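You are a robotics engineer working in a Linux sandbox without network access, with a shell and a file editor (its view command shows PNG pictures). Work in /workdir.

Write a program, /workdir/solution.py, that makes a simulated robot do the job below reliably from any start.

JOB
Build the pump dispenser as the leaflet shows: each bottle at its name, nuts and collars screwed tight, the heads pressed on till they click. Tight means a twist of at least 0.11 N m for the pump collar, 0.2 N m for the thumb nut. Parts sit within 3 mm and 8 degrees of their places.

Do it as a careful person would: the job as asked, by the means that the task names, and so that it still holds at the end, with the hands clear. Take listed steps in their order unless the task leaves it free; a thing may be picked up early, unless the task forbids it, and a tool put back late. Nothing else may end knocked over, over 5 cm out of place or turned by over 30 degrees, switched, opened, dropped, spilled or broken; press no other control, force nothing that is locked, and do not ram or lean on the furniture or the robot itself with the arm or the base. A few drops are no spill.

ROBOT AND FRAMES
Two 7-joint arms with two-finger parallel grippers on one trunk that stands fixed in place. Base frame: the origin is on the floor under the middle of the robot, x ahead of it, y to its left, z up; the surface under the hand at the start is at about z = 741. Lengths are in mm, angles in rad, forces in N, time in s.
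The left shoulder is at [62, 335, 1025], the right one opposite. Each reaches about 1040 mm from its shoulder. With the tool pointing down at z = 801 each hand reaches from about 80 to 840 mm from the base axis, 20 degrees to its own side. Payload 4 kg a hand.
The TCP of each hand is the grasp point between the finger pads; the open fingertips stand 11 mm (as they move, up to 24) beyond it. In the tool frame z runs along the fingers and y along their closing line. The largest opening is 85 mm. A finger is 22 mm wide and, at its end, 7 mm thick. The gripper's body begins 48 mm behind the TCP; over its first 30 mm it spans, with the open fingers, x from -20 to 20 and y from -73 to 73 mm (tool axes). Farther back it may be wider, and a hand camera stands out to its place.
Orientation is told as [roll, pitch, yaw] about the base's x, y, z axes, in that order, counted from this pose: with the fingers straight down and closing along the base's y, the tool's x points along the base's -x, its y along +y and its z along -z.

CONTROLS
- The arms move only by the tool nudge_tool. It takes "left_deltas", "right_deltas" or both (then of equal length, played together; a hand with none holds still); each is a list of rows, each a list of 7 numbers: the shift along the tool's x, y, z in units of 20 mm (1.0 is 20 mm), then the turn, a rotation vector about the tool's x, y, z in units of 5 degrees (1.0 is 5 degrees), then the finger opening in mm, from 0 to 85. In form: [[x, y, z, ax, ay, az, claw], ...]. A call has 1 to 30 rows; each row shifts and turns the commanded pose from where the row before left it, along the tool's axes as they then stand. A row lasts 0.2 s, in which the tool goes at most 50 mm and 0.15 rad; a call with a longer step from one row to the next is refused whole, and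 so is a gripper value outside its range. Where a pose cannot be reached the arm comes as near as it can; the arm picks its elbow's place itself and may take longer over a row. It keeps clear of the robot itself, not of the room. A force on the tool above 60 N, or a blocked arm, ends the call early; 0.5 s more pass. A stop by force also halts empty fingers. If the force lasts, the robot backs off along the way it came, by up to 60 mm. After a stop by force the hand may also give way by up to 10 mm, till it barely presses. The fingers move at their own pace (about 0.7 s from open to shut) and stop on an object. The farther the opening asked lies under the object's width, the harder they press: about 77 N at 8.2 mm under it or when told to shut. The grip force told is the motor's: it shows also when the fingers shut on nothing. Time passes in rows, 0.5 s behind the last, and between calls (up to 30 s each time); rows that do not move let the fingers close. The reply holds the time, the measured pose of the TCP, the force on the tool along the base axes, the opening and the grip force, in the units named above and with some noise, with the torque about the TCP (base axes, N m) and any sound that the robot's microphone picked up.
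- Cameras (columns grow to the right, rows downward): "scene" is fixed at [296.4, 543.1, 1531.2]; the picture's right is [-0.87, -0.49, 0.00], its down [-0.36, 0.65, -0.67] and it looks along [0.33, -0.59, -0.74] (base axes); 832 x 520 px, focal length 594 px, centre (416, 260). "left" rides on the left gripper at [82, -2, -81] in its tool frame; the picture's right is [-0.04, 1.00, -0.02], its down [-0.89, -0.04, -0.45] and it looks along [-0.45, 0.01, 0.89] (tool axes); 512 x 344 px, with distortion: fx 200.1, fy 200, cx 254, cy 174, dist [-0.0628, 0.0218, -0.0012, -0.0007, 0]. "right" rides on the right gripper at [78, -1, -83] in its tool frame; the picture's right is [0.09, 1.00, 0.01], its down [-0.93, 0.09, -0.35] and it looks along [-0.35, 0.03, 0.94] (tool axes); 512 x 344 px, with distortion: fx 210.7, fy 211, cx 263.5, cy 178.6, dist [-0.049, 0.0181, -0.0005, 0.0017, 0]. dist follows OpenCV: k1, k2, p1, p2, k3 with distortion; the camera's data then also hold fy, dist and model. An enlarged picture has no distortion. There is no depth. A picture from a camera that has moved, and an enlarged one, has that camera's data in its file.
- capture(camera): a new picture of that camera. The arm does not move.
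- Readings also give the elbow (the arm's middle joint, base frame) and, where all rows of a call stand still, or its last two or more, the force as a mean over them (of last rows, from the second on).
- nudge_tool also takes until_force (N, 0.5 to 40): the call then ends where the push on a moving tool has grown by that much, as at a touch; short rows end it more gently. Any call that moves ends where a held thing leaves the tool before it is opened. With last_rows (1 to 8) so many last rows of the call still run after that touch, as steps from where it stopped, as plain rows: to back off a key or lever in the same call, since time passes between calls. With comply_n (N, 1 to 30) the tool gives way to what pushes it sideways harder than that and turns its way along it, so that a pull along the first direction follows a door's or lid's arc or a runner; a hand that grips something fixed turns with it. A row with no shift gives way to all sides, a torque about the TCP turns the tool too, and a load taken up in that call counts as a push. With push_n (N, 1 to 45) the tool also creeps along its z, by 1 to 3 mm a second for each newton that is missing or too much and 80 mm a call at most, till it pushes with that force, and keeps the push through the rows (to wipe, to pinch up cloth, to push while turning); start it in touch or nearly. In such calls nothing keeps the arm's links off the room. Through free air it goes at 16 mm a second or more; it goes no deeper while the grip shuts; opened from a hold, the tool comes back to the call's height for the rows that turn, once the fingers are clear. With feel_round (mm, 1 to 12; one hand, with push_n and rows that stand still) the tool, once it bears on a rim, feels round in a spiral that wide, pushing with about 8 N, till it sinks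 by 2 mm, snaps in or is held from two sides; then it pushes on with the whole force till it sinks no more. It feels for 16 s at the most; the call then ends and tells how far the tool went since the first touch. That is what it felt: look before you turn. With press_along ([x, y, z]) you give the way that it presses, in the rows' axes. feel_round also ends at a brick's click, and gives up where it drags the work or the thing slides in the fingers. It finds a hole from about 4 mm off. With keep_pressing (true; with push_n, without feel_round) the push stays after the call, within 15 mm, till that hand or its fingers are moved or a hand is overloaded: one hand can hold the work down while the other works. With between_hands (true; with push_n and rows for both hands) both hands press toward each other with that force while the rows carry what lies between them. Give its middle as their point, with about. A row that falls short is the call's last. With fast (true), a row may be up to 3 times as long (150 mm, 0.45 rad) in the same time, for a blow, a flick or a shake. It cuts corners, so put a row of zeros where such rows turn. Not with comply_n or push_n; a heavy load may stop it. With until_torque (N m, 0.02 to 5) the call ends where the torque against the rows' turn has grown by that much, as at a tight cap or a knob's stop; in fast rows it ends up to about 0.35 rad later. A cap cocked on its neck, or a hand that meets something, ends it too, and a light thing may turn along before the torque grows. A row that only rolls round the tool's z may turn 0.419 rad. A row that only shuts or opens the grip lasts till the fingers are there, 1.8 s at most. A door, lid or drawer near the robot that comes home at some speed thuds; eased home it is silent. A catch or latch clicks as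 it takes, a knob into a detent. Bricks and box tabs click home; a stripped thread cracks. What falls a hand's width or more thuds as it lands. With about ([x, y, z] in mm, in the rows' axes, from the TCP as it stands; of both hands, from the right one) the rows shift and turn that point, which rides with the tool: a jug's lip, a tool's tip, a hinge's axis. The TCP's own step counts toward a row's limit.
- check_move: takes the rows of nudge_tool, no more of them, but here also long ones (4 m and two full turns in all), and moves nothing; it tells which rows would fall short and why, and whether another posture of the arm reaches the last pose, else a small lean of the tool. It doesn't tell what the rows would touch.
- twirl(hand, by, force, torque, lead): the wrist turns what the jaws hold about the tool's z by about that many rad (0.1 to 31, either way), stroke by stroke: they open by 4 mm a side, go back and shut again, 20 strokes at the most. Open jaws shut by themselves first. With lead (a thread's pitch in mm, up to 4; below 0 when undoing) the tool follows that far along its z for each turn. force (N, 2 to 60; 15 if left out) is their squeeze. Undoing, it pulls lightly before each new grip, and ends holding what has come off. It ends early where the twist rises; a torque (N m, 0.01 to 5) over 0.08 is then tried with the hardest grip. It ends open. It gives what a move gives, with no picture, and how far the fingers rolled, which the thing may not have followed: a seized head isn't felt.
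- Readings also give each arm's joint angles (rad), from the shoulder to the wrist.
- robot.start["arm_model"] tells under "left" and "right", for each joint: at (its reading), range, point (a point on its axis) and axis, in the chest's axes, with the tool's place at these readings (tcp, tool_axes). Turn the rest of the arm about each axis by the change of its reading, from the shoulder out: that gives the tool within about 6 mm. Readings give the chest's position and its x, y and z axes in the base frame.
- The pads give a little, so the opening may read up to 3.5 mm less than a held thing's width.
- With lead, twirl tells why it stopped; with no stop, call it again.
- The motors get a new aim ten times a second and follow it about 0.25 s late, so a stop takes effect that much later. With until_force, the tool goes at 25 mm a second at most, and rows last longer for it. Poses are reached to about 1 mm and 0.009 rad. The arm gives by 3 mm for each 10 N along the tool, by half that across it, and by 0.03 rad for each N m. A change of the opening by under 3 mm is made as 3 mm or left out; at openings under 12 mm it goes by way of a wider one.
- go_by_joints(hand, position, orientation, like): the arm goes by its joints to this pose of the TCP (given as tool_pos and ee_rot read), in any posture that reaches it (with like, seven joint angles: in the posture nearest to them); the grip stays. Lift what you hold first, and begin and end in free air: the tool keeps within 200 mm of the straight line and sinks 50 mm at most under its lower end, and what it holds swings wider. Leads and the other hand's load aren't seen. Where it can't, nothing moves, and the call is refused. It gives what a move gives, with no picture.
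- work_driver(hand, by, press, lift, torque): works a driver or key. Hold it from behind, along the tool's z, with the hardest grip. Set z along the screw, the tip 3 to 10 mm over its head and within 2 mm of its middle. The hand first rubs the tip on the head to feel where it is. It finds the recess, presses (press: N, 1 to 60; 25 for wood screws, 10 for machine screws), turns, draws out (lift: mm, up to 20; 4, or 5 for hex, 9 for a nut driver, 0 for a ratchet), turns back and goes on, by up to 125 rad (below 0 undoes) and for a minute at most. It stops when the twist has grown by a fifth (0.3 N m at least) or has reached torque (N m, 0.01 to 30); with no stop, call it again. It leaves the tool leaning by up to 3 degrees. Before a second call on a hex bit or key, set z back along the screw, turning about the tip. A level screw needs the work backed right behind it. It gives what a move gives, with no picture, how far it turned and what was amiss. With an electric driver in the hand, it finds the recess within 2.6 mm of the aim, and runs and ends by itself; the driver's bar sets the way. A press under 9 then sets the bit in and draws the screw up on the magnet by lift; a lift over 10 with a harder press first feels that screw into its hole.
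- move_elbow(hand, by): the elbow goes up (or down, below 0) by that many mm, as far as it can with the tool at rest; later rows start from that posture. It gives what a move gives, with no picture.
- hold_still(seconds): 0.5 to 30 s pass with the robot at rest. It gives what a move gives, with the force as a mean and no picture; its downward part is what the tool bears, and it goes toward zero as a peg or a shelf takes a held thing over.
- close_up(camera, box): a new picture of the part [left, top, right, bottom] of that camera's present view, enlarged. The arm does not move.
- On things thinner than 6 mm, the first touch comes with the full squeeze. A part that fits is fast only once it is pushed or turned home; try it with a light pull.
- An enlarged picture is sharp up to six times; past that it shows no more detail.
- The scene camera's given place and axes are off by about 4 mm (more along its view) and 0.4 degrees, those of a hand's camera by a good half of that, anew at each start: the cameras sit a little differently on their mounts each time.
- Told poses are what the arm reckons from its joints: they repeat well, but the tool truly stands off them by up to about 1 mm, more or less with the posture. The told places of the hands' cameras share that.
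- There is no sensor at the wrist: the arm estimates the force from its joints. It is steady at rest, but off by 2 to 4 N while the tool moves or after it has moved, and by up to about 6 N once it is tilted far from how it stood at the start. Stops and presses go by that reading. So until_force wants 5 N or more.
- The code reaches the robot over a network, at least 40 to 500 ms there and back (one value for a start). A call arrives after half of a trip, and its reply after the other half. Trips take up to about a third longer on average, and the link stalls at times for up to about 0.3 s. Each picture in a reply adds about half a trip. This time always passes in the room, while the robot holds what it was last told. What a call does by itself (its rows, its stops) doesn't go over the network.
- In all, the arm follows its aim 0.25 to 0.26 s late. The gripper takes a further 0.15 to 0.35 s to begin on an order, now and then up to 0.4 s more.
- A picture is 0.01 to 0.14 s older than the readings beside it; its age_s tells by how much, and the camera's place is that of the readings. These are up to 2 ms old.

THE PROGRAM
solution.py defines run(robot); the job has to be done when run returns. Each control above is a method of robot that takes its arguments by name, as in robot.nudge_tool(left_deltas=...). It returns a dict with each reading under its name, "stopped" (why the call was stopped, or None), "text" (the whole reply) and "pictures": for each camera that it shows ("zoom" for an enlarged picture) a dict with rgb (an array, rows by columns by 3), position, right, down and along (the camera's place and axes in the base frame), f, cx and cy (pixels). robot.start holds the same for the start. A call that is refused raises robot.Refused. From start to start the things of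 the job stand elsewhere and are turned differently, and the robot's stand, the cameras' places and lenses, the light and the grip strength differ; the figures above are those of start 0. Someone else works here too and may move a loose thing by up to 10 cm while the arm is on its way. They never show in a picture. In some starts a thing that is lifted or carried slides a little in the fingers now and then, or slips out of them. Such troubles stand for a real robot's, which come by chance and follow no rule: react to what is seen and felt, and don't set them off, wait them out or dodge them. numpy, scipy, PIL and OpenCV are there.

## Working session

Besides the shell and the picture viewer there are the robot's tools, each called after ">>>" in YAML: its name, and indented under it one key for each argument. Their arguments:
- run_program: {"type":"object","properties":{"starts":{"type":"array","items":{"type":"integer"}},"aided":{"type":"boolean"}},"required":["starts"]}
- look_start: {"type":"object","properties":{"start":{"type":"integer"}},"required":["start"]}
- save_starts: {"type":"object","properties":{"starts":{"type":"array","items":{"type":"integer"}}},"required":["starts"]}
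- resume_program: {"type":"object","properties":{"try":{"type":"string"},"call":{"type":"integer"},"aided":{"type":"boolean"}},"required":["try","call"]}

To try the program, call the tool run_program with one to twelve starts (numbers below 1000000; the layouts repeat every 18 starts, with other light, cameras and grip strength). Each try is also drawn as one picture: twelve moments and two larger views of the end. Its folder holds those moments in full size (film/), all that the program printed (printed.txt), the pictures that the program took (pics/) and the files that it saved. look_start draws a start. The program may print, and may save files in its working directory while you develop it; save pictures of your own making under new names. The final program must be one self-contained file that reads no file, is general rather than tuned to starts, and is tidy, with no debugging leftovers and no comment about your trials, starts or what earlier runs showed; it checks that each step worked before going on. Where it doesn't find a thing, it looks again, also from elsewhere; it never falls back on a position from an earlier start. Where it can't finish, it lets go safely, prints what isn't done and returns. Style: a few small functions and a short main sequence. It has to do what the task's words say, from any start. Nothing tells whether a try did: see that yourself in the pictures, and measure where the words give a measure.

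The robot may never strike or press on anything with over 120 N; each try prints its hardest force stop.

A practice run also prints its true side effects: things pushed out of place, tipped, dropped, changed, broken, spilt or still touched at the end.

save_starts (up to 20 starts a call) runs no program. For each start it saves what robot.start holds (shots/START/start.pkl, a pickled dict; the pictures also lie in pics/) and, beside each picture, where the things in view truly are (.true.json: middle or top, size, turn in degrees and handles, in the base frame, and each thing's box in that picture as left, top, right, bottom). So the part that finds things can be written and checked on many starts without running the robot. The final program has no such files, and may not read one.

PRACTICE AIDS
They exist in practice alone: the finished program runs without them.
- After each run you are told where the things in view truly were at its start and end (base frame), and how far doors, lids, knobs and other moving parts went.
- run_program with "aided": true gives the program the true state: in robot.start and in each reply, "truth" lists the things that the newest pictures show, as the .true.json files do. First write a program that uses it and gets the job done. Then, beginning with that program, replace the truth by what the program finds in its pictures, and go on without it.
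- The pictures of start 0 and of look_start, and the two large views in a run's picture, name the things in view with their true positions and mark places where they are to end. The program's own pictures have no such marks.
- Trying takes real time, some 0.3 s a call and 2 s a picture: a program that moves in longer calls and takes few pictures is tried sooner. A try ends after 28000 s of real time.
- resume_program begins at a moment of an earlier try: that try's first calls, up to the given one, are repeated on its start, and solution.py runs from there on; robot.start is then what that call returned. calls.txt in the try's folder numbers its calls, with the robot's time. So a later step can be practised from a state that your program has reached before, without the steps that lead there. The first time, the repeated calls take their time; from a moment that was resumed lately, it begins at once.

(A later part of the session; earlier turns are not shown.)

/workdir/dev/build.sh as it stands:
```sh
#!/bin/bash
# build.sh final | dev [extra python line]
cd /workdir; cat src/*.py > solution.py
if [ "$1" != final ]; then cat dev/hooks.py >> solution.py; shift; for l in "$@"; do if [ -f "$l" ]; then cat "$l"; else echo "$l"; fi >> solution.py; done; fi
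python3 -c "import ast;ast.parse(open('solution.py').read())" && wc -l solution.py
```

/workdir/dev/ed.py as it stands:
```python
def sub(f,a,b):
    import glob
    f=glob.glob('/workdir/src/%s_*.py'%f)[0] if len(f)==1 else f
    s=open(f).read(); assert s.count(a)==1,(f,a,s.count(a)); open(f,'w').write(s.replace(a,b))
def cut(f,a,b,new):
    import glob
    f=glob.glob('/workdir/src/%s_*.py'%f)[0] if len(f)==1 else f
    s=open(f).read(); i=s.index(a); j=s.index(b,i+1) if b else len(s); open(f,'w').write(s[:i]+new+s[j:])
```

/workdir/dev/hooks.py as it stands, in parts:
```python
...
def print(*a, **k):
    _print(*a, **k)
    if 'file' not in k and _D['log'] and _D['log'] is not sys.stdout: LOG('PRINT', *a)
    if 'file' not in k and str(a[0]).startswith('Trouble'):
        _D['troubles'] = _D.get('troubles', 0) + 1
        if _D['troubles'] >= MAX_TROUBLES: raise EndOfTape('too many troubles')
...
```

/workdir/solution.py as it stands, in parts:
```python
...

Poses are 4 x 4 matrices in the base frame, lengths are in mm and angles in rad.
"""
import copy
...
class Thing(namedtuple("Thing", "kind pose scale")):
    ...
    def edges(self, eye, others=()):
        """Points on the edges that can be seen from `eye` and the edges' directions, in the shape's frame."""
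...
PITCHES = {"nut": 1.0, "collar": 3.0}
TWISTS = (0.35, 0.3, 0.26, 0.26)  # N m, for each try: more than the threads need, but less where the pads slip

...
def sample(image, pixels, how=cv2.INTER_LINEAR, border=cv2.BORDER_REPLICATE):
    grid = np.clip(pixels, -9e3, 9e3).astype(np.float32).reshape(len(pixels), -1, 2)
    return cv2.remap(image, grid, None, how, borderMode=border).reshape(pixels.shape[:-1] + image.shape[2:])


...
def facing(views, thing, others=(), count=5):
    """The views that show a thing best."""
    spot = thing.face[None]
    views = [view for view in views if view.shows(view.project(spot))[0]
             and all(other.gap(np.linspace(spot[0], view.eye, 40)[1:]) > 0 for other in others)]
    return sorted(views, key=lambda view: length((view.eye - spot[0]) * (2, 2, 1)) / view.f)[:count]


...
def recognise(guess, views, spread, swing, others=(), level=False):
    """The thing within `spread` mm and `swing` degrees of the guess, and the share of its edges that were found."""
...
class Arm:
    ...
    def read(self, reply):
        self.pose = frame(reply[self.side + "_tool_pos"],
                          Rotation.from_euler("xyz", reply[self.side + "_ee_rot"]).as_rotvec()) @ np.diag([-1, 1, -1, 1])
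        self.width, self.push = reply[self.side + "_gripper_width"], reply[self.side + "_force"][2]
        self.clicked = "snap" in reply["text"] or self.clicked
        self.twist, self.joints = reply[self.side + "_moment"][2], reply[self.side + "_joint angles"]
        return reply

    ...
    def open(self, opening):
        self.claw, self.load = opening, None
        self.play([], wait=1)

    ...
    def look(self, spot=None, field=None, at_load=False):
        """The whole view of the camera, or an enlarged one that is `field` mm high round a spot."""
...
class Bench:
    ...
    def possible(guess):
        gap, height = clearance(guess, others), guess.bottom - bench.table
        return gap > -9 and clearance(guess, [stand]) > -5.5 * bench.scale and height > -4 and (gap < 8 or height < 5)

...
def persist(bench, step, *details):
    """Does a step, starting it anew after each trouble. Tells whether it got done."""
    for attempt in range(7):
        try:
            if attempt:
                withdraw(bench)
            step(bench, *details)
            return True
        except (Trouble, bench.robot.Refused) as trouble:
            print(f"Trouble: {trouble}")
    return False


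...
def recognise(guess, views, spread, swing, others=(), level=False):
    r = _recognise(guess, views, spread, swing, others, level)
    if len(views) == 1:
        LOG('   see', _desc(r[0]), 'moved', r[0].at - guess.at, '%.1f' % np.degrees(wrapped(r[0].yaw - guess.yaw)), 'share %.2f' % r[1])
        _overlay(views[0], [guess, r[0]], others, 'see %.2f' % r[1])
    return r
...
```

>>> run_program:
  starts: [56,57,58,52,53,74]
  aided: true

```text
start 56: the program ran to its end; ended at 1863 s after 692 calls; force stops 0; side effects: none; picture: runs/043_start56/film.png
truly, at the start (base frame, mm): dispenser stand middle [691.0, -90.0, 808.0], turned -105.0 degrees; shampoo refill bottle middle [750.0, 105.0, 803.0], turned -88.0 degrees; dip tube pump middle [700.0, -338.0, 818.0], turned 133.0 degrees; conditioner refill bottle middle [755.0, 307.0, 803.0], turned -93.0 degrees; dip tube pump middle [713.0, -388.0, 818.0], turned -58.0 degrees; body wash refill bottle middle [769.0, 174.0, 803.0], turned -84.0 degrees; dip tube pump middle [726.0, -438.0, 818.0], turned 37.0 degrees; locking bar middle [572.0, 134.0, 750.0], turned -140.0 degrees; pump collar middle [554.0, -208.0, 750.0], turned -127.0 degrees; pump head middle [563.0, -274.0, 747.0], turned -115.0 degrees; pump collar middle [620.0, -337.0, 750.0], turned -95.0 degrees; pump head middle [458.0, -363.0, 747.0], turned -122.0 degrees; pump collar middle [643.0, -477.0, 750.0], turned -78.0 degrees; pump head middle [685.0, 93.0, 747.0], turned -54.0 degrees; thumb nut middle [539.0, -336.0, 746.0], turned -102.0 degrees; thumb nut middle [719.0, 166.0, 746.0], turned -74.0 degrees
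truly, at the end (base frame, mm): dispenser stand middle [664.0, -85.0, 808.0], turned -92.0 degrees; shampoo refill bottle middle [667.0, -22.0, 818.0], turned -92.0 degrees; conditioner refill bottle middle [664.0, -86.0, 818.0], turned -92.0 degrees; dip tube pump middle [665.0, -86.0, 844.0], turned -26.0 degrees; body wash refill bottle middle [661.0, -150.0, 818.0], turned -92.0 degrees; dip tube pump middle [661.0, -151.0, 844.0], turned 46.0 degrees; locking bar middle [664.0, -86.0, 860.0], turned -92.0 degrees; pump collar middle [667.0, -22.0, 876.0], turned -63.0 degrees; pump head middle [652.0, -86.0, 911.0], turned -91.0 degrees; pump collar middle [664.0, -86.0, 876.0], turned 15.0 degrees; pump head middle [648.0, -150.0, 911.0], turned -93.0 degrees; pump collar middle [661.0, -150.0, 876.0], turned 16.0 degrees; pump head middle [654.0, -22.0, 911.0], turned -90.0 degrees; thumb nut middle [659.0, -209.0, 871.0], turned 146.0 degrees; thumb nut middle [669.0, 39.0, 871.0], turned 157.0 degrees; pump rack middle [714.0, -388.0, 797.0], turned -75.0 degrees
The dispenser is built.

start 57: the program ran to its end; ended at 1734 s after 575 calls; force stops 0; side effects: none; picture: runs/043_start57/film.png
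truly, at the start (base frame, mm): dispenser stand middle [720.0, -82.0, 804.0], turned -100.0 degrees; shampoo refill bottle middle [647.0, 239.0, 799.0], turned -68.0 degrees; dip tube pump middle [765.0, -317.0, 815.0], turned 87.0 degrees; conditioner refill bottle middle [741.0, 176.0, 799.0], turned 75.0 degrees; dip tube pump middle [766.0, -368.0, 815.0], turned 14.0 degrees; body wash refill bottle middle [816.0, 130.0, 799.0], turned 91.0 degrees; dip tube pump middle [767.0, -419.0, 815.0], turned -177.0 degrees; locking bar middle [532.0, 168.0, 751.0], turned -90.0 degrees; pump collar middle [680.0, 124.0, 747.0], turned -61.0 degrees; pump head middle [520.0, -368.0, 744.0], turned -100.0 degrees; pump collar middle [680.0, -275.0, 747.0], turned -107.0 degrees; pump head middle [519.0, -314.0, 744.0], turned -72.0 degrees; pump collar middle [675.0, -406.0, 747.0], turned -95.0 degrees; pump head middle [642.0, 37.0, 744.0], turned 88.0 degrees; thumb nut middle [486.0, -113.0, 743.0], turned -84.0 degrees; thumb nut middle [581.0, -201.0, 743.0], turned -87.0 degrees
truly, at the end (base frame, mm): dispenser stand middle [674.0, -61.0, 804.0], turned -82.0 degrees; shampoo refill bottle middle [667.0, 1.0, 814.0], turned -82.0 degrees; dip tube pump middle [667.0, 0.0, 840.0], turned 119.0 degrees; conditioner refill bottle middle [675.0, -61.0, 814.0], turned 97.0 degrees; dip tube pump middle [675.0, -60.0, 840.0], turned 35.0 degrees; body wash refill bottle middle [682.0, -124.0, 814.0], turned 98.0 degrees; dip tube pump middle [682.0, -123.0, 840.0], turned -148.0 degrees; locking bar middle [675.0, -61.0, 856.0], turned -83.0 degrees; pump collar middle [667.0, 1.0, 872.0], turned -54.0 degrees; pump head middle [670.0, -126.0, 907.0], turned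 -79.0 degrees; pump collar middle [675.0, -61.0, 872.0], turned 79.0 degrees; pump head middle [662.0, -62.0, 907.0], turned -82.0 degrees; pump collar middle [682.0, -124.0, 872.0], turned 122.0 degrees; pump head middle [654.0, -1.0, 906.0], turned -83.0 degrees; thumb nut middle [658.0, 60.0, 867.0], turned -157.0 degrees; thumb nut middle [690.0, -183.0, 867.0], turned -156.0 degrees
The dispenser is built.

start 58: the program ran to its end; ended at 1682 s after 603 calls; force stops 0; side effects: none; picture: runs/043_start58/film.png
truly, at the start (base frame, mm): dispenser stand middle [697.0, -41.0, 814.0], turned -85.0 degrees; shampoo refill bottle middle [686.0, 323.0, 809.0], turned 118.0 degrees; dip tube pump middle [751.0, -325.0, 825.0], turned -35.0 degrees; conditioner refill bottle middle [767.0, 141.0, 809.0], turned 90.0 degrees; dip tube pump middle [760.0, -375.0, 825.0], turned 76.0 degrees; body wash refill bottle middle [750.0, 220.0, 809.0], turned -89.0 degrees; dip tube pump middle [769.0, -425.0, 825.0], turned 157.0 degrees; locking bar middle [473.0, 74.0, 763.0], turned -137.0 degrees; pump collar middle [598.0, 81.0, 757.0], turned -127.0 degrees; pump head middle [603.0, -242.0, 754.0], turned -91.0 degrees; pump collar middle [623.0, -341.0, 757.0], turned -102.0 degrees; pump head middle [484.0, -204.0, 754.0], turned -113.0 degrees; pump collar middle [618.0, -419.0, 757.0], turned -131.0 degrees; pump head middle [505.0, -382.0, 754.0], turned -94.0 degrees; thumb nut middle [581.0, -157.0, 753.0], turned -98.0 degrees; thumb nut middle [715.0, 144.0, 753.0], turned -128.0 degrees
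truly, at the end (base frame, mm): dispenser stand middle [661.0, -22.0, 814.0], turned -98.0 degrees; shampoo refill bottle middle [671.0, 41.0, 824.0], turned 81.0 degrees; dip tube pump middle [672.0, 41.0, 850.0], turned -4.0 degrees; conditioner refill bottle middle [661.0, -22.0, 824.0], turned 81.0 degrees; dip tube pump middle [661.0, -21.0, 850.0], turned 111.0 degrees; body wash refill bottle middle [652.0, -85.0, 824.0], turned -99.0 degrees; dip tube pump middle [652.0, -86.0, 850.0], turned -176.0 degrees; locking bar middle [662.0, -21.0, 866.0], turned -98.0 degrees; pump collar middle [671.0, 41.0, 882.0], turned -8.0 degrees; pump head middle [648.0, -19.0, 916.0], turned -99.0 degrees; pump collar middle [661.0, -22.0, 882.0], turned 17.0 degrees; pump head middle [659.0, 43.0, 916.0], turned -97.0 degrees; pump collar middle [652.0, -85.0, 882.0], turned -27.0 degrees; pump head middle [640.0, -83.0, 917.0], turned -101.0 degrees; thumb nut middle [643.0, -144.0, 877.0], turned 110.0 degrees; thumb nut middle [679.0, 100.0, 877.0], turned -84.0 degrees
Trouble: the nut 1 is not where it was
The dispenser is built.

start 52: the program ran to its end; ended at 1668 s after 587 calls; force stops 0; side effects: none; picture: runs/043_start52/film.png
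truly, at the start (base frame, mm): dispenser stand middle [715.0, -82.0, 807.0], turned -110.0 degrees; shampoo refill bottle middle [769.0, 311.0, 803.0], turned -85.0 degrees; dip tube pump middle [751.0, -307.0, 818.0], turned 88.0 degrees; conditioner refill bottle middle [796.0, 179.0, 803.0], turned -116.0 degrees; dip tube pump middle [737.0, -356.0, 818.0], turned 69.0 degrees; body wash refill bottle middle [760.0, 113.0, 803.0], turned -98.0 degrees; dip tube pump middle [723.0, -404.0, 818.0], turned 118.0 degrees; locking bar middle [617.0, 194.0, 756.0], turned 106.0 degrees; pump collar middle [571.0, -191.0, 751.0], turned -100.0 degrees; pump head middle [719.0, 236.0, 748.0], turned -115.0 degrees; pump collar middle [675.0, -301.0, 751.0], turned -88.0 degrees; pump head middle [453.0, -235.0, 748.0], turned -90.0 degrees; pump collar middle [647.0, -397.0, 751.0], turned -105.0 degrees; pump head middle [476.0, -372.0, 748.0], turned -103.0 degrees; thumb nut middle [696.0, 164.0, 747.0], turned -104.0 degrees; thumb nut middle [505.0, -195.0, 747.0], turned -90.0 degrees
truly, at the end (base frame, mm): dispenser stand middle [632.0, -108.0, 807.0], turned -88.0 degrees; shampoo refill bottle middle [629.0, -46.0, 817.0], turned -88.0 degrees; conditioner refill bottle middle [633.0, -109.0, 817.0], turned -88.0 degrees; dip tube pump middle [632.0, -110.0, 843.0], turned 86.0 degrees; body wash refill bottle middle [635.0, -171.0, 817.0], turned -87.0 degrees; locking bar middle [632.0, -109.0, 858.0], turned 92.0 degrees; pump collar middle [629.0, -46.0, 875.0], turned -120.0 degrees; pump head middle [616.0, -47.0, 908.0], turned -90.0 degrees; pump collar middle [633.0, -109.0, 875.0], turned -3.0 degrees; pump head middle [619.0, -110.0, 908.0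], turned -87.0 degrees; pump collar middle [635.0, -171.0, 875.0], turned -80.0 degrees; pump head middle [621.0, -172.0, 908.0], turned -88.0 degrees; thumb nut middle [627.0, 13.0, 870.0], turned -115.0 degrees; thumb nut middle [637.0, -229.0, 870.0], turned -125.0 degrees; pump rack middle [737.0, -356.0, 797.0], turned -106.0 degrees; bar rest middle [606.0, 199.0, 746.0], turned -76.0 degrees
The dispenser is built.

start 53: the program ran to its end; ended at 1872 s after 634 calls; force stops 0; side effects: none; picture: runs/043_start53/film.png
truly, at the start (base frame, mm): dispenser stand middle [690.0, 100.0, 809.0], turned -69.0 degrees; shampoo refill bottle middle [714.0, 287.0, 805.0], turned -62.0 degrees; dip tube pump middle [868.0, -95.0, 818.0], turned 118.0 degrees; conditioner refill bottle middle [699.0, 370.0, 805.0], turned 90.0 degrees; dip tube pump middle [867.0, -140.0, 818.0], turned -118.0 degrees; body wash refill bottle middle [589.0, 476.0, 805.0], turned 65.0 degrees; dip tube pump middle [866.0, -185.0, 818.0], turned 137.0 degrees; locking bar middle [510.0, 179.0, 765.0], turned -71.0 degrees; pump collar middle [523.0, 329.0, 759.0], turned -74.0 degrees; pump head middle [640.0, -152.0, 756.0], turned -61.0 degrees; pump collar middle [584.0, -86.0, 759.0], turned -84.0 degrees; pump head middle [628.0, 341.0, 756.0], turned -53.0 degrees; pump collar middle [704.0, -160.0, 759.0], turned -72.0 degrees; pump head middle [715.0, -96.0, 756.0], turned 115.0 degrees; thumb nut middle [578.0, -267.0, 755.0], turned -67.0 degrees; thumb nut middle [543.0, -23.0, 755.0], turned -116.0 degrees
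truly, at the end (base frame, mm): dispenser stand middle [650.0, 82.0, 809.0], turned -91.0 degrees; shampoo refill bottle middle [651.0, 138.0, 818.0], turned -92.0 degrees; conditioner refill bottle middle [651.0, 82.0, 818.0], turned 89.0 degrees; dip tube pump middle [651.0, 82.0, 841.0], turned -109.0 degrees; body wash refill bottle middle [650.0, 27.0, 818.0], turned 89.0 degrees; dip tube pump middle [650.0, 27.0, 841.0], turned 150.0 degrees; locking bar middle [649.0, 83.0, 854.0], turned -91.0 degrees; pump collar middle [651.0, 138.0, 869.0], turned 135.0 degrees; pump head middle [638.0, 28.0, 900.0], turned -91.0 degrees; pump collar middle [651.0, 82.0, 869.0], turned 142.0 degrees; pump head middle [640.0, 138.0, 900.0], turned -89.0 degrees; pump collar middle [650.0, 27.0, 869.0], turned 169.0 degrees; pump head middle [640.0, 82.0, 900.0], turned -89.0 degrees; thumb nut middle [649.0, -26.0, 865.0], turned -60.0 degrees; thumb nut middle [652.0, 190.0, 865.0], turned -132.0 degrees; bar rest middle [511.0, 178.0, 755.0], turned -71.0 degrees
Trouble: the bar 1 is not where it was
The dispenser is built.

start 74: the program ran to its end; ended at 1676 s after 572 calls; force stops 0; side effects: none; picture: runs/043_start74/film.png
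truly, at the start (base frame, mm): dispenser stand middle [691.0, -90.0, 808.0], turned -105.0 degrees; shampoo refill bottle middle [750.0, 105.0, 803.0], turned -88.0 degrees; dip tube pump middle [700.0, -338.0, 818.0], turned 133.0 degrees; conditioner refill bottle middle [755.0, 307.0, 803.0], turned -93.0 degrees; dip tube pump middle [713.0, -388.0, 818.0], turned -58.0 degrees; body wash refill bottle middle [769.0, 174.0, 803.0], turned -84.0 degrees; dip tube pump middle [726.0, -438.0, 818.0], turned 37.0 degrees; locking bar middle [572.0, 134.0, 750.0], turned -140.0 degrees; pump collar middle [554.0, -208.0, 750.0], turned -127.0 degrees; pump head middle [563.0, -274.0, 747.0], turned -115.0 degrees; pump collar middle [619.0, -337.0, 750.0], turned -95.0 degrees; pump head middle [458.0, -363.0, 747.0], turned -122.0 degrees; pump collar middle [643.0, -477.0, 750.0], turned -78.0 degrees; pump head middle [685.0, 93.0, 747.0], turned -54.0 degrees; thumb nut middle [539.0, -336.0, 746.0], turned -102.0 degrees; thumb nut middle [719.0, 166.0, 746.0], turned -74.0 degrees
truly, at the end (base frame, mm): dispenser stand middle [663.0, -79.0, 808.0], turned -85.0 degrees; shampoo refill bottle middle [658.0, -15.0, 818.0], turned -85.0 degrees; conditioner refill bottle middle [662.0, -79.0, 818.0], turned -85.0 degrees; dip tube pump middle [662.0, -80.0, 844.0], turned -22.0 degrees; body wash refill bottle middle [668.0, -142.0, 818.0], turned -85.0 degrees; locking bar middle [662.0, -79.0, 860.0], turned -85.0 degrees; pump collar middle [658.0, -15.0, 876.0], turned -71.0 degrees; pump head middle [649.0, -81.0, 911.0], turned -85.0 degrees; pump collar middle [662.0, -79.0, 876.0], turned 21.0 degrees; pump head middle [656.0, -142.0, 911.0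], turned -86.0 degrees; pump collar middle [668.0, -142.0, 876.0], turned 22.0 degrees; pump head middle [646.0, -17.0, 911.0], turned -86.0 degrees; thumb nut middle [673.0, -202.0, 871.0], turned 151.0 degrees; thumb nut middle [653.0, 45.0, 871.0], turned 159.0 degrees
The dispenser is built.
```

```bash
cd /workdir; for d in runs/043_*; do echo $d $(grep -c UNFOLD $d/log.txt) unfolds, tighten: $(grep -A2 "TIGHTEN" $d/log.txt | grep -- '->' | awk '{print $NF}' | tr '\n' ' '); grep " ! " $d/log.txt | grep -v -E "snap|UNFOLD|sank" | cut -c1-170; done; python3 dev/j2.py $(ls runs | grep -E '^043') 2>&1 | head
```

```text
runs/043_start52 2 unfolds, tighten:
runs/043_start53 2 unfolds, tighten:
runs/043_start56 2 unfolds, tighten:
runs/043_start57 2 unfolds, tighten:
runs/043_start58 2 unfolds, tighten:
runs/043_start74 2 unfolds, tighten:
```

View /workdir/runs/043_start57/film.png

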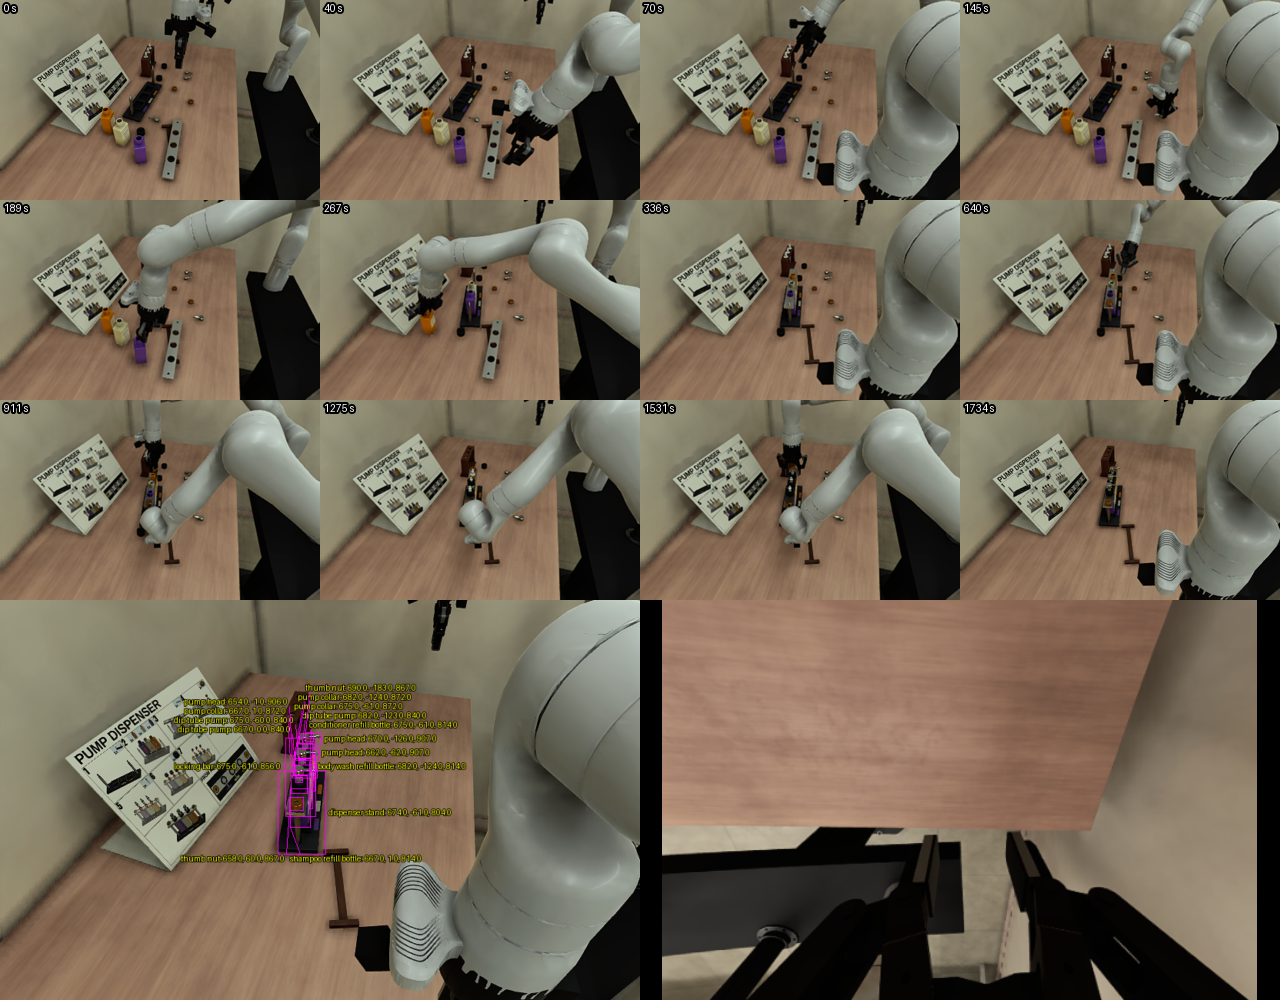

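```bash
cd /workdir; cat src/c_views.py src/d_fit.py src/e_find.py
```

```text
# ---------------------------------------------------------------- pictures

class View:
    """A picture without distortion, with the camera's pose and what the hand hides in it."""

    def __init__(self, picture, arm):
        self.told, self.arm = np.eye(4), arm
        self.told[:3] = np.transpose([picture[k] for k in ("right", "down", "along", "position")])
        self.pose = self.told @ arm.mount_error
        self.f, self.middle = picture["f"], np.array([picture["cx"], picture["cy"]]) - 0.5
        self.rgb = np.asarray(picture["rgb"], np.uint8)
        self.open, self.telling = np.ones((2, *self.rgb.shape[:2]), np.uint8)
        if "dist" in picture:
            self.straighten(picture["fy"], np.asarray(picture["dist"], float))
        self.tone = cv2.GaussianBlur(np.sqrt(self.rgb.astype(np.float32) + 4), (0, 0), 0.7)

    def straighten(self, fy, dist):
        cx, cy = self.middle
        lens, plain = ([[self.f, 0, cx], [0, f, cy], [0, 0, 1]] for f in (fy, self.f))
        maps = cv2.initUndistortRectifyMap(np.array(lens), dist, None, np.array(plain),
                                           self.open.shape[::-1], cv2.CV_32FC1)
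        self.rgb = cv2.remap(self.rgb, *maps, cv2.INTER_CUBIC, borderMode=cv2.BORDER_REPLICATE)
        self.open = cv2.remap(self.open, *maps, cv2.INTER_NEAREST)

    @property
    def eye(self):
        return self.pose[:3, 3]

    def project(self, points):
        local = (points - self.eye) @ self.pose[:3, :3]
        return self.middle + self.f * local[..., :2] / np.maximum(local[..., 2:], 1e-3)

    def hide(self, points):
        hull = cv2.convexHull(np.clip(self.project(points), -9e3, 9e3).astype(np.int32))
        cv2.fillConvexPoly(self.open, hull, 0)
        cv2.polylines(self.open, [hull], True, 0, 5)

    def hide_thing(self, thing):
        for solid in SHAPES[thing.kind].solids:
            foot = outline(solid, 3.0)[0]
            self.hide(thing.point(np.vstack([foot, foot + (0, 0, solid.high - solid.low)])))

    def without(self, things):
        """A copy of the view in which the edges of known things do not count as signs of others."""
        view = copy.copy(self)
        view.open, view.telling = self.open.copy(), self.telling.copy()
        for thing in things:
            if not SHAPES[thing.kind].rims:
                view.hide_thing(thing)
                continue
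            spots = thing.point(shown_edges(self, thing, ())[0])
            for pixel, far in zip(np.round(self.project(spots)).astype(int).tolist(), length(spots - self.eye)):
                cv2.circle(view.telling, pixel, int(1 + 1.8 * self.f / far), 0, -1)
        return view

    def shows(self, pixels):
        return sample(self.open, pixels, cv2.INTER_NEAREST, cv2.BORDER_CONSTANT) > 0

    def tells(self, pixels):
        return self.shows(pixels) & (sample(self.telling, pixels, cv2.INTER_NEAREST) > 0)


def sample(image, pixels, how=cv2.INTER_LINEAR, border=cv2.BORDER_REPLICATE):
    grid = np.clip(pixels, -9e3, 9e3).astype(np.float32).reshape(len(pixels), -1, 2)
    return cv2.remap(image, grid, None, how, borderMode=border).reshape(pixels.shape[:-1] + image.shape[2:])


def features(view):
    """Rays, in the camera's frame, to the marked spots of a picture, and what these look like."""
    sift = cv2.SIFT_create(1500, contrastThreshold=0.008, enable_precise_upscale=True)
    spots, looks = sift.detectAndCompute(cv2.cvtColor(view.rgb, cv2.COLOR_RGB2GRAY),
                                         cv2.erode(view.open, np.ones((9, 9))))
    flat = (np.array([spot.pt for spot in spots]) - view.middle) / view.f
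    return unit(np.c_[flat, np.ones(len(flat))]), looks


def shared_spots(views):
    """For each spot seen twice: the numbers of the two views, and the two rays."""
    found = [features(view) for view in views]
    numbers, rays = [], []
    for i, j in itertools.combinations(range(len(views)), 2):
        if length(views[i].eye - views[j].eye) > 30:
            for best, second in cv2.BFMatcher().knnMatch(found[i][1], found[j][1], k=2):
                if best.distance < 0.8 * second.distance:
                    numbers.append((i, j))
                    rays.append((found[i][0][best.queryIdx], found[j][0][best.trainIdx]))
    return np.array(numbers), np.array(rays)


def crossings(cameras, numbers, rays):
    """Where each pair of rays meets, and by what angle the two miss each other."""
    a, b = np.einsum("nkij,nkj->kni", cameras[numbers][..., :3, :3], rays)
    eyes = cameras[numbers][..., :3, 3]
    base, across = eyes[:, 1] - eyes[:, 0], np.cross(a, b)
    miss = (across * base).sum(1) / np.hypot(length(np.cross(a, base)), length(np.cross(b, base)))
    far = (np.cross(base, b) * across).sum(1) / (across ** 2).sum(1)
    return eyes[:, 0] + far[:, None] * a, miss


def calibrate(views):
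    """The error of a hand camera's told pose, and the points in the room that its views share."""
    told = np.array([view.told for view in views])
    numbers, rays = shared_spots(views)
    points, miss = crossings(told, numbers, rays)
    good = (abs(miss) < 0.03) & (abs(points[:, 2] - 830) < 170)
    numbers, rays = numbers[good], rays[good]

    def misfit(x):
        miss = crossings(told @ frame(x[:3], x[3:] / 500), numbers, rays)[1]
        return np.r_[miss / 0.0012, x / 10]

    x = least_squares(misfit, np.zeros(6), loss="soft_l1").x
    x = least_squares(misfit, x, loss="cauchy").x
    error = frame(x[:3], x[3:] / 500)
    points, miss = crossings(told @ error, numbers, rays)
    return error, points[abs(miss) < 0.002]


# ---------------------------------------------------------------- fitting shapes to edges

def edge_normals(view, thing, points, ways):
    """Pixels of edge points, the edges' normals in the picture, and the size of a pixel there."""
    spots = thing.point(points)
    pixels = view.project(spots)
    along = unit(view.project(thing.point(points + 0.1 * ways)) - pixels)
    return pixels, along[:, ::-1] * (1, -1), abs((spots - view.eye) @ view.pose[:3, 2]) / view.f


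def match_edges(view, thing, points, ways, reach):
    """The edge points that have an edge of the picture within `reach` mm: points, pixels, normals, tolerances."""
    pixels, normals, grain = edge_normals(view, thing, points, ways)
    span = min(max(reach / np.median(grain), 1.5), 40)
    steps = np.arange(-span - 1, span + 1.1, 0.5)
    line = pixels[:, None] + steps[:, None] * normals[:, None]
    slopes = [sample(view.tone, line + 0.75 * way[:, None]) - sample(view.tone, line - 0.75 * way[:, None])
              for way in (normals, normals[:, ::-1] * (1, -1))]
    across, along = length(slopes[0]), length(slopes[1])
    before, here, after = across[:, :-2], across[:, 1:-1], across[:, 2:]
    peak = (here > before) & (here >= after) & (here > 0.25) & (here > 2 * along[:, 1:-1])
    merit = (peak & view.tells(line[:, 1:-1])) * here / (here + 1) * np.exp(-1.5 * (steps[1:-1] / span) ** 2)
    rows = np.flatnonzero(merit.max(1) > 0)
    best = merit[rows].argmax(1)
    a, b, c = before[rows, best], here[rows, best], after[rows, best]
    found = pixels[rows] + normals[rows] * (steps[best + 1] + 0.25 * (a - c) / (a - 2 * b + c))[:, None]
    return points[rows], found, normals[rows], np.hypot(0.3, reach / 6 / grain[rows])


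def edge_misfit(view, thing, matches):
    points, found, normals, tolerance = matches
    return ((view.project(thing.point(points)) - found) * normals).sum(1) / tolerance


def improve(misfit, x, trust):
    """A few robust Gauss-Newton steps on unknowns that are expected to be about 1 in size."""
    miss = misfit(x)
    slope = np.transpose([(misfit(x + step) - miss) / 0.01 for step in np.eye(len(x)) * 0.01])
    change = np.zeros(len(x))
    for _ in range(4):
        weighted = slope.T * trust / (1 + (miss + slope @ change) ** 2 / 2)
        change = -np.linalg.solve(weighted @ slope + np.eye(len(x)), weighted @ miss + x)
    return x + change


def shown_edges(view, thing, others):
    points, ways = thing.edges(view.eye, others)
    shown = view.shows(view.project(thing.point(points))) if len(points) else []
    return points[shown], ways[shown]


def fit(thing, views, freedom, reach=3.0, others=(), axes=None):
    """Moves a thing onto the edges in the views. Gives it and the share of its edges that were found.

    `freedom` tells how far it may be off: in mm along and in degrees about the `axes`, and in percent of its size.
    """
    axes = upright(thing.middle) if axes is None else axes
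    freedom = np.diag(freedom)[:, np.flatnonzero(freedom)]

    def varied(x):
        shift, turn, growth = np.split(freedom @ x, (3, 6))
        pose = axes @ frame(shift, np.radians(turn)) @ inverse(axes) @ thing.pose
        return Thing(thing.kind, pose, thing.scale * (1 + growth[0] / 100))

    def misfit(x):
        moved = varied(x)
        return np.concatenate([edge_misfit(view, moved, match) for view, match in matches])

    x = np.zeros(freedom.shape[1])
    for reaches in np.geomspace(reach, 0.7, 6).reshape(2, 3):
        edges = [(view, *shown_edges(view, varied(x), others)) for view in views]
        edges = [edge for edge in edges if len(edge[1]) > 12]
        for reach in reaches:
            matches = [(view, match_edges(view, varied(x), points, ways, reach)) for view, points, ways in edges]
            if sum(len(match[0]) for _, match in matches) < 10:
                return thing, 0.0
            x = improve(misfit, x, 0.2)
    return varied(x), (abs(misfit(x)) < 2.5).sum() / sum(len(edge[1]) for edge in edges)


# ---------------------------------------------------------------- finding things

GRAIN = 2.0
AREA = np.mgrid[300:1000:GRAIN, -640:640:GRAIN, 0:1][:, :, :, 0].transpose(1, 2, 0)
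LOOSE, FIXED = (4, 4, 4, 4, 4, 6, 0), (0.1, 0.1, 0, 0, 0, 0, 0)
ROUND = ("nut", "pump", "collar")


def seen_from_above(view, z):
    """The picture laid on the level z, how good a view it gives of each spot, and where its edges count."""
    spots = AREA + (0, 0, z)
    pixels = view.project(spots)
    shown = cv2.erode(view.shows(pixels).astype(np.uint8), np.ones((5, 5)))
    weight = shown * np.maximum(unit(view.eye - spots)[..., 2], 0) ** 4
    return sample(view.tone, pixels), weight.astype(np.float32), view.tells(pixels)


def table_height(views):
    """The level on which the grain of the table agrees best between the views."""
    def agreement(z):
        grains = []
        for view in views:
            tone, weight, _ = seen_from_above(view, z)
            grain = tone[..., 1] - cv2.blur(tone[..., 1], (9, 9))
            grains.append(grain * weight * (cv2.blur(abs(grain), (11, 11)) < 0.15))
        return (np.sum(grains, 0) ** 2).sum() / np.square(grains).sum()

    rough = max(np.arange(717, 766, 6), key=agreement)
    return float(max(rough + np.arange(-3, 4, 1.5), key=agreement))


def edge_field(tone):
    """The direction of edges as a doubled angle, of length 1 where they are clear."""
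    x, y = (cv2.Sobel(tone, cv2.CV_32F, *order, scale=1 / 8) for order in ((1, 0), (0, 1)))
    xx, yy, xy = (x * x).sum(2), (y * y).sum(2), (x * y).sum(2)
    return np.dstack([xx - yy, 2 * xy]) / (xx + yy + 0.15)[..., None]


def doubled(normals):
    return np.stack([normals[:, 0] ** 2 - normals[:, 1] ** 2, 2 * normals[:, 0] * normals[:, 1]], 1)


def sightings(samples, views):
    """Yields the samples, which lie at one spot, shifted to where the views suggest; the likeliest first."""
    first = samples[0]
    points, ways = first.edges(first.middle + (0, 0, 1000))
    heights = first.point(points)[:, 2]
    level = heights[0] if first.lean < 0.1 else np.sort(heights)[len(heights) // 2]
    points, ways = points[abs(heights - level) < 6], ways[abs(heights - level) < 6]
    layers = [seen_from_above(view, level) for view in views]
    field = sum(edge_field(tone) * (weight * tells)[..., None] for tone, weight, tells in layers)
    field /= sum(weight for _, weight, _ in layers)[..., None] + 0.05
    best, which = np.full(field.shape[:2], -1.0), np.zeros(field.shape[:2], int)
    for number, thing in enumerate(samples):
        cells = np.round((thing.point(points) - thing.middle)[:, :2] / GRAIN).astype(int)
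        normals = unit((ways @ thing.pose[:2, :3].T) * (1, -1))
        half = abs(cells).max(0)
        stencil = np.zeros((*(2 * half + 1), 2), np.float32)
        np.add.at(stencil, tuple((cells + half).T), doubled(normals) / len(cells))
        score = sum(cv2.filter2D(field[..., i], -1, stencil[..., i], borderType=cv2.BORDER_CONSTANT) for i in (0, 1))
        which[score > best] = number
        best = np.maximum(best, score)
    while best.max() > 0.05:
        cell = np.unravel_index(best.argmax(), best.shape)
        thing = samples[which[cell]]
        yield thing.posed(shifted(thing.pose, AREA[cell] - thing.middle * (1, 1, 0)))
        cv2.circle(best, (int(cell[1]), int(cell[0])), int(16 / GRAIN), -1, -1)


def facing(views, thing, others=(), count=5):
    """The views that show a thing best."""
    spot = thing.face[None]
    views = [view for view in views if view.shows(view.project(spot))[0]
             and all(other.gap(np.linspace(spot[0], view.eye, 40)[1:]) > 0 for other in others)]
    return sorted(views, key=lambda view: length((view.eye - spot[0]) * (2, 2, 1)) / view.f)[:count]


def best_guess(guesses, shifts, views, others=()):
    """Of the guesses, each with all the shifts, the one that lies best on the views' edges."""
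    scores = np.zeros((len(guesses), len(shifts)))
    counts = np.full((len(guesses), 1), 10.0)
    for view in views:
        blur = max(0.3, 0.5 * float(view.f / length(view.eye - guesses[0].at)))
        field = edge_field(cv2.GaussianBlur(view.tone, (0, 0), blur) * max(1, blur)) * view.telling[..., None]
        for number, guess in enumerate(guesses):
            points, ways = shown_edges(view, guess, others)
            if len(points):
                normals = edge_normals(view, guess, points, ways)[1]
                found = sample(field, view.project(guess.point(points) + shifts[:, None]))
                scores[number] += (found * doubled(normals)).sum((1, 2))
                counts[number] += len(points)
    number, shift = np.unravel_index((scores / counts).argmax(), scores.shape)
    return guesses[number].posed(shifted(guesses[number].pose, shifts[shift]))


def recognise(guess, views, spread, swing, others=(), level=False):
    """The thing within `spread` mm and `swing` degrees of the guess, and the share of its edges that were found."""
    sights = np.vstack([guess.at] + [np.linspace(guess.at, view.eye, 30) for view in views])
    others = [other for other in others if other.gap(sights, 200) < guess.span / 2 + 40]
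    leans = abs(guess.pose[2, 2]) < 0.999
    turns, may_slope = leans or guess.kind not in ROUND, (leans or guess.span > 80) and not level
    step = 200 / guess.span
    yaws = np.radians(step * np.arange(-int(swing / step), swing / step)) if turns else [0]
    shifts = np.mgrid[-spread:spread + 1:2, -spread:spread + 1:2, 0:1].reshape(3, -1).T
    thing = best_guess([guess.turned(yaw) for yaw in yaws], shifts, views, others)
    return fit(thing, views, LOOSE if may_slope else (4, 4, 0, 0, 0, 6 * turns, 0), 2.5, others)


def evidence(thing, rival, views, others):
    """How many more than by chance are found of those edges of a thing that a rival does not share."""
    total = 0.0
    for view in (view.without([rival]) for view in views):
        points, ways = shown_edges(view, thing, others)
        own = view.tells(view.project(thing.point(points))) if len(points) else []
        if any(own):
            total += len(match_edges(view, thing, points[own], ways[own], 0.7)[0]) - 0.5 * sum(own)
    return total


def right_way_up(guess, views, others):
    """The thing near a guess, as it is or turned over, whichever the views bear out."""
    if (180, 0) not in PARTS[guess.kind].rests:
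        return guess
    twin = guess.posed(frame(guess.middle, np.pi * guess.pose[:3, 1]) @ shifted(guess.pose, -guess.middle))
    one, other = (recognise(thing, views, 2, 12, others, level=True)[0] for thing in (guess, twin))
    return one if evidence(one, other, views, others) >= evidence(other, one, views, others) else other


def clearance(thing, others):
    return min(other.gap(thing.surface) for other in others)


def with_lean(guess, views, others):
    """The thing near a guess, leaning on another if it fits clearly better that way, and the share of its edges.

    Those of its edges that could as well be the others' count half.
    """
    views = facing(views, guess, others)
    thing, share = recognise(right_way_up(guess, views, others), views, 2, 12, others)
    if clearance(thing, others) < 6:
        pivot, shifts = frame(thing.face), np.mgrid[-6:7:2, -6:7:2, -6:10:3].reshape(3, -1).T
        guesses = [thing.posed(pivot @ frame(turn=0.17 * unit(np.array([x, y, 0]))) @ inverse(pivot) @ thing.pose)
                   for x in (-1, 0, 1) for y in (-1, 0, 1)]
        tipped = best_of(recognise(best_guess([guess], shifts, views), views, 2, 12, others) for guess in guesses)
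        thing, share = tipped if tipped[1] > share + 0.08 else (thing, share)
    return thing, (share + fit(thing, [view.without(others) for view in views], FIXED, 0.7, others)[1]) / 2


def likeness_beside(thing, views, others):
    """How well a thing would fit next to itself, as it does if it is only a stretch of some long edge."""
    ways = unit(thing.pose[:3, :3].T * (1, 1, 0))[abs(thing.pose[2, :3]) < 0.7] * 0.7 * thing.span
    return max(fit(thing.posed(shifted(thing.pose, way)), facing(views, thing, others), (1, 1, 0, 0, 0, 2, 0), 1, others)[1]
               for way in (*ways, *-ways))


def overlap(one, other):
    """Whether the middle of one thing lies in, over or under the other."""
    plumb = np.outer(np.arange(-100, 100, 3), (0, 0, 1))
    return min(other.gap(one.middle + plumb), one.gap(other.middle + plumb)) < 2


def find(sample, views, count, others, possible=None, level=False):
    """Up to `count` likely things that lie as the sample does, clear of the others or else where it is `possible`."""
    on_end, step = abs(sample.pose[2, 2]) > 0.9, 400 / sample.span
    full = {"head": 360, "stand": 360, "bar": 180, "cradle": 180}.get(sample.kind.split()[0], 1) if on_end else 360
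    possible = possible or (lambda guess: not any(overlap(guess, other) for other in others))
    guesses = sightings([sample.turned(yaw) for yaw in np.radians(np.arange(0, full, step))], views)
    guesses = (guess for guess in itertools.islice(guesses, count ** 2) if possible(guess) and facing(views, guess, others)[1:])
    return [recognise(guess, facing(views, guess, others), 2 if on_end else 14, 180 if sample.span < 80 else 4, others, level)
            for guess in itertools.islice(guesses, count)]


def best_of(pairs):
    return max(pairs, key=lambda pair: pair[1], default=(None, 0.0))


def find_stand(views):
    """The stand, whose foot and size also give the table's height and the kit's scale."""
    level = table_height(views)
    guess = next(sightings([Thing("stand", upright((0, 0, level), yaw), scale) for scale in np.arange(0.9, 1.11, 0.025)
                            for yaw in np.radians(np.arange(-160, -19, 2))], views))
    return fit(guess, facing(views, guess, count=10), (4, 4, 3, 0, 0, 3, 3), 4)


def find_leaflet(points):
    """The leaflet is the plane that holds most of the marked points above the table."""
    corners = points[np.random.default_rng(0).permuted(np.tile(np.arange(len(points)), (300, 1)), axis=1)[:, :3]]
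    normals = unit(np.cross(corners[:, 1] - corners[:, 0], corners[:, 2] - corners[:, 0]) + 1e-6)
    on_plane = abs(((points - corners[:, :1]) * normals[:, None]).sum(2)) < 3
    points = points[on_plane[on_plane.sum(1).argmax()]]
    normal = np.linalg.svd(points - points.mean(0), full_matrices=False)[2][2]
    normal *= np.sign(normal[2])
    pose = upright(points.mean(0), heading(normal) + np.pi / 2) @ frame(turn=(np.arccos(normal[2]), 0, 0))
    flat = np.array(sorted(apply(inverse(pose), points).tolist()))
    patch = max(np.split(flat, np.flatnonzero(np.diff(flat[:, 0]) > 35) + 1), key=len)
    low, high = np.percentile(patch, (0.3, 99.7), axis=0)
    return Thing("leaflet", pose @ frame(((low[0] + high[0]) / 2, low[1] - 20, 0)), (high[0] - low[0] + 70) / 400)


def colour(views, spots):
    """The usual tone of some spots in the views."""
    tones = [sample(view.tone, pixels)[view.shows(pixels)] for view in views for pixels in [view.project(spots)]]
    return np.median(np.vstack(tones), 0)
```

```bash
cd /workdir && for d in runs/043_*; do echo $d; grep -A1 "TIGHTEN" $d/log.txt | head -0; grep -E "nudges [-0-9]" $d/log.txt | sed -E 's/^ *[0-9]+ +[0-9.]+ +nudges//' | awk '{n=NF; s=""; for(i=(n>8?n-7:1);i<=n;i++) s=s" "$i; print "  n="n, s}'; done
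```

```text
runs/043_start52
  n=10  0.30 0.11 0.21 0.39 0.20 0.58 0.60 0.72
  n=13  -0.02 0.21 0.45 0.13 0.24 0.68 0.49 0.55
  n=5  0.09 -0.04 0.57 0.60 0.70
  n=4  0.06 0.15 0.79 0.85
  n=4  -0.11 -0.13 0.67 0.62
runs/043_start53
  n=20  0.15 0.34 0.38 0.28 0.34 0.50 0.54 0.62
  n=11  0.33 0.32 0.42 0.32 0.39 0.57 0.46 0.58
  n=7  0.04 0.05 0.06 0.47 0.50 0.49 0.67
  n=5  -0.02 -0.02 0.23 0.74 0.71
  n=3  0.23 0.27 1.13
runs/043_start56
  n=30  0.06 0.05 0.07 0.06 0.00 -0.03 -0.01 0.05
  n=30  0.09 0.06 0.08 0.06 0.14 0.14 0.07 0.08
  n=9  0.30 0.18 0.34 0.12 0.12 0.23 0.52 0.73
  n=6  -0.18 0.32 0.13 0.58 0.44 0.57
  n=2  0.58 1.19
  n=2  0.67 0.89
  n=2  -0.01 0.95
runs/043_start57
  n=13  0.54 0.43 0.41 0.14 0.50 0.21 0.56 0.61
  n=15  0.02 0.53 0.33 0.66 0.15 0.41 0.41 0.64
  n=2  0.63 1.11
  n=3  0.11 0.15 1.25
  n=2  0.80 0.62
runs/043_start58
  n=8  -0.15 -0.11 -0.14 0.03 0.03 0.58 0.36 0.64
  n=7  0.07 0.14 0.10 0.63 0.42 0.31 0.83
  n=2  0.68 1.17
  n=2  0.60 1.08
  n=2  0.13 1.27
runs/043_start74
  n=10  -0.06 -0.01 -0.06 0.16 0.25 0.36 0.61 0.59
  n=9  -0.13 0.24 0.00 -0.08 0.29 0.12 0.58 0.63
  n=2  0.22 0.92
  n=2  0.58 0.99
  n=2  0.37 0.88
```

```bash
cd /workdir && grep -l -i "crack" runs/*/log.txt; grep -E "nudges [-0-9]" runs/042_start55/log.txt | sed -E 's/^ *[0-9]+ +[0-9.]+ +nudges//' | python3 -c "
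import sys,numpy as np
for l in sys.stdin:
    v=np.array([float(x) for x in l.split() if x[0] not in '[zF']); print(len(v),'mean %.2f'%v.mean(),'late %.2f'%v[-20:].mean(),'sd %.2f'%v.std(), 'max %.2f'%v.max())
"; grep -E "twirl|TIGHTEN|SCREW" runs/043_start56/log.txt | head -14 | cut -c1-150
cat runs/0{39,40,42,43}*/log.txt | grep -E "nudges [-0-9]" | sed -E 's/^ *[0-9]+ +[0-9.]+ +nudges//' | python3 -c "
import sys,numpy as np
for l in sys.stdin:
    v=np.array([float(x) for x in l.split() if x[0] not in '[zF'])
    if len(v)>=22: print(len(v),'mean %.2f'%v.mean(),'late %.2f'%v[-20:].mean(),'sd %.2f'%v.std(),end=' | ')
"
```

```text
23 mean 0.28 late 0.29 sd 0.14 max 0.54
30 mean 0.23 late 0.23 sd 0.14 max 0.48
30 mean 0.21 late 0.27 sd 0.14 max 0.46
30 mean 0.24 late 0.24 sd 0.13 max 0.43
30 mean 0.25 late 0.21 sd 0.12 max 0.49
30 mean 0.28 late 0.24 sd 0.13 max 0.51
30 mean 0.26 late 0.25 sd 0.16 max 0.51
30 mean 0.25 late 0.27 sd 0.15 max 0.55
12 mean 0.27 late 0.27 sd 0.20 max 0.58
9 mean 0.37 late 0.37 sd 0.21 max 0.71
5 mean 0.34 late 0.34 sd 0.26 max 0.67
5 mean 0.34 late 0.34 sd 0.26 max 0.77
 161  309.9 SCREW_DOWN nut 1 -116
 175  401.4    twirl 0.08 rolled 15.708 z 891.3  
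 177  472.2    twirl 0.08 rolled 15.708 z 890.5  
 179  518.0    twirl 0.08 rolled 3.351 z 887.9 he twist at the wrist rose to the torque asked for 
 180  520.4 TIGHTEN left 0.35
 213  582.5    twirl 0.08 rolled 2.705 z 888.0 he twist at the wrist rose to the torque asked for 
 214  583.6 TIGHTEN left 0.3
 247  645.1    twirl 0.08 rolled 3.595 z 889.4 he twist at the wrist rose to the torque asked for 
 248  647.5 TIGHTEN left 0.26
 287  700.3 SCREW_DOWN nut 2 116
 301  790.3    twirl 0.08 rolled 15.533 z 891.9  
 303  860.7    twirl 0.08 rolled 15.533 z 890.3  
 305  940.3    twirl 0.08 rolled 14.416 z 890.4 he twist at the wrist rose to the torque asked for 
 306  942.7 TIGHTEN right 0.35
23 mean 0.28 late 0.29 sd 0.14 | 30 mean 0.23 late 0.23 sd 0.14 | 30 mean 0.21 late 0.27 sd 0.14 | 30 mean 0.24 late 0.24 sd 0.13 | 30 mean 0.25 late 0.21 sd 0.12 | 30 mean 0.28 late 0.24 sd 0.13 | 30 mean 0.26 late 0.25 sd 0.16 | 30 mean 0.25 late 0.27 sd 0.15 | 22 mean 0.15 late 0.17 sd 0.17 | 30 mean 0.09 late 0.08 sd 0.06 | 30 mean 0.11 late 0.11 sd 0.03 | 
```

```bash
cd /workdir && python3 - <<'E'
exec(open('dev/ed.py').read())
sub('b','TWISTS = (0.35, 0.3, 0.26, 0.26)  # N m, for each try: more than the threads need, but less where the pads slip',
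 '# N m, for each grip on a thread: always more than it needs, with a margin that shrinks in case the pads slip\nTWISTS = (0.35, 0.35, 0.3, 0.3, 0.27, 0.25)')
sub('a','''
Poses are 4 x 4''','''
The hand cameras find the parts by fitting their shapes to edges. Each part is then picked up, looked at in the
fingers, lowered into its place by feel, and looked at again. One hand steadies the stand while the other turns a
thread. A step that does not work out raises Trouble and is begun anew, with a fresh look. `run` is at the end.

Poses are 4 x 4''')
sub('e','''    guesses = (guess for guess in itertools.islice(guesses, count ** 2) if possible(guess) and facing(views, guess, others)[1:])
    return [recognise(guess, facing(views, guess, others), 2 if on_end else 14, 180 if sample.span < 80 else 4, others, level)
            for guess in itertools.islice(guesses, count)]''','''    guesses = (guess for guess in itertools.islice(guesses, count ** 2)
               if possible(guess) and len(facing(views, guess, others)) > 1)
    spread, swing = 2 if on_end else 14, 180 if sample.span < 80 else 4
    return [recognise(guess, facing(views, guess, others), spread, swing, others, level)
            for guess in itertools.islice(guesses, count)]''')
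sub('i','except (Trouble, bench.robot.Refused) as trouble','except (Trouble, ValueError, bench.robot.Refused) as trouble')
E
dev/build.sh final; awk 'length>122 {print FILENAME": "FNR": "length}' solution.py; python3 - <<'E'
import ast,re,collections
s=open('/workdir/solution.py').read(); t=ast.parse(s)
words=collections.Counter(re.findall(r'\w+',s))
for n in ast.walk(t):
    if isinstance(n,(ast.FunctionDef,ast.ClassDef)) and words[n.name]<2: print('unused',n.name)
    if isinstance(n,ast.FunctionDef):
        st={x.id for x in ast.walk(n) if isinstance(x,ast.Name) and isinstance(x.ctx,ast.Store)}|{a.arg for a in n.args.args}
        ld={x.id for x in ast.walk(n) if isinstance(x,ast.Name) and isinstance(x.ctx,ast.Load)}
        if st-ld-{'_','self'}: print(n.name,st-ld-{'_','self'})
        if n.end_lineno-n.lineno>30: print('long',n.name,n.end_lineno-n.lineno)
for n in t.body:
    if isinstance(n,ast.Assign):
        for x in ast.walk(n.targets[0]):
            if isinstance(x,ast.Name) and words[x.id]<2: print('unused',x.id)
print([w for w in ('truth','pickle','sleep','debug') if words[w]], re.findall(r'[^.\w]open\(',s))
E
tail -c 300 solution.py; grep -n "#" solution.py | grep -v -- "-----"
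```

```text
1714 solution.py
solution.py: 689: 124
solution.py: 822: 125
solution.py: 884: 124
solution.py: 1070: 124
solution.py: 1170: 124
solution.py: 1395: 124
[] [' open(']
list(STEPS)
    if persist(bench, take_stock) and persist(bench, draw_stand_near):
        while to_do and persist(bench, fit_part, *to_do[0]):
            to_do.pop(0)
    persist(bench, park)
    print("Not done: " + ", ".join(name for name, _, _ in to_do) if to_do else "The dispenser is built.")
79:# solids take up room; rims are level outlines, the plainest first; rods show contours
290:# places, seat: where the part ends on the stand; stroke: how far above that it rests before it is screwed or
291:# pressed; entry: how far above that it is free; width: where the fingers hold it; floor, ceiling: how far they may
292:# reach from its top and from its bottom; turns: the yaws, in degrees, that it may end with; base: the part that it
293:# goes onto; rests: lean and spin, in degrees, of the ways in which it can lie on the table
306:# N m, for each grip on a thread: always more than it needs, with a margin that shrinks in case the pads slip
931:SPARE = 16  # how much wider than a part the fingers open
1194:# for the left hand: place, yaw and tilt
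1198:LEVELS = (0, 14, 30, 116.5, 133.5)  # where a part can land: the table, the base, the pockets, the bar and the necks
1199:LIKELY, SURE = 0.3, 0.42  # the share of a thing's edges that has to be found from afar, and from close by
```

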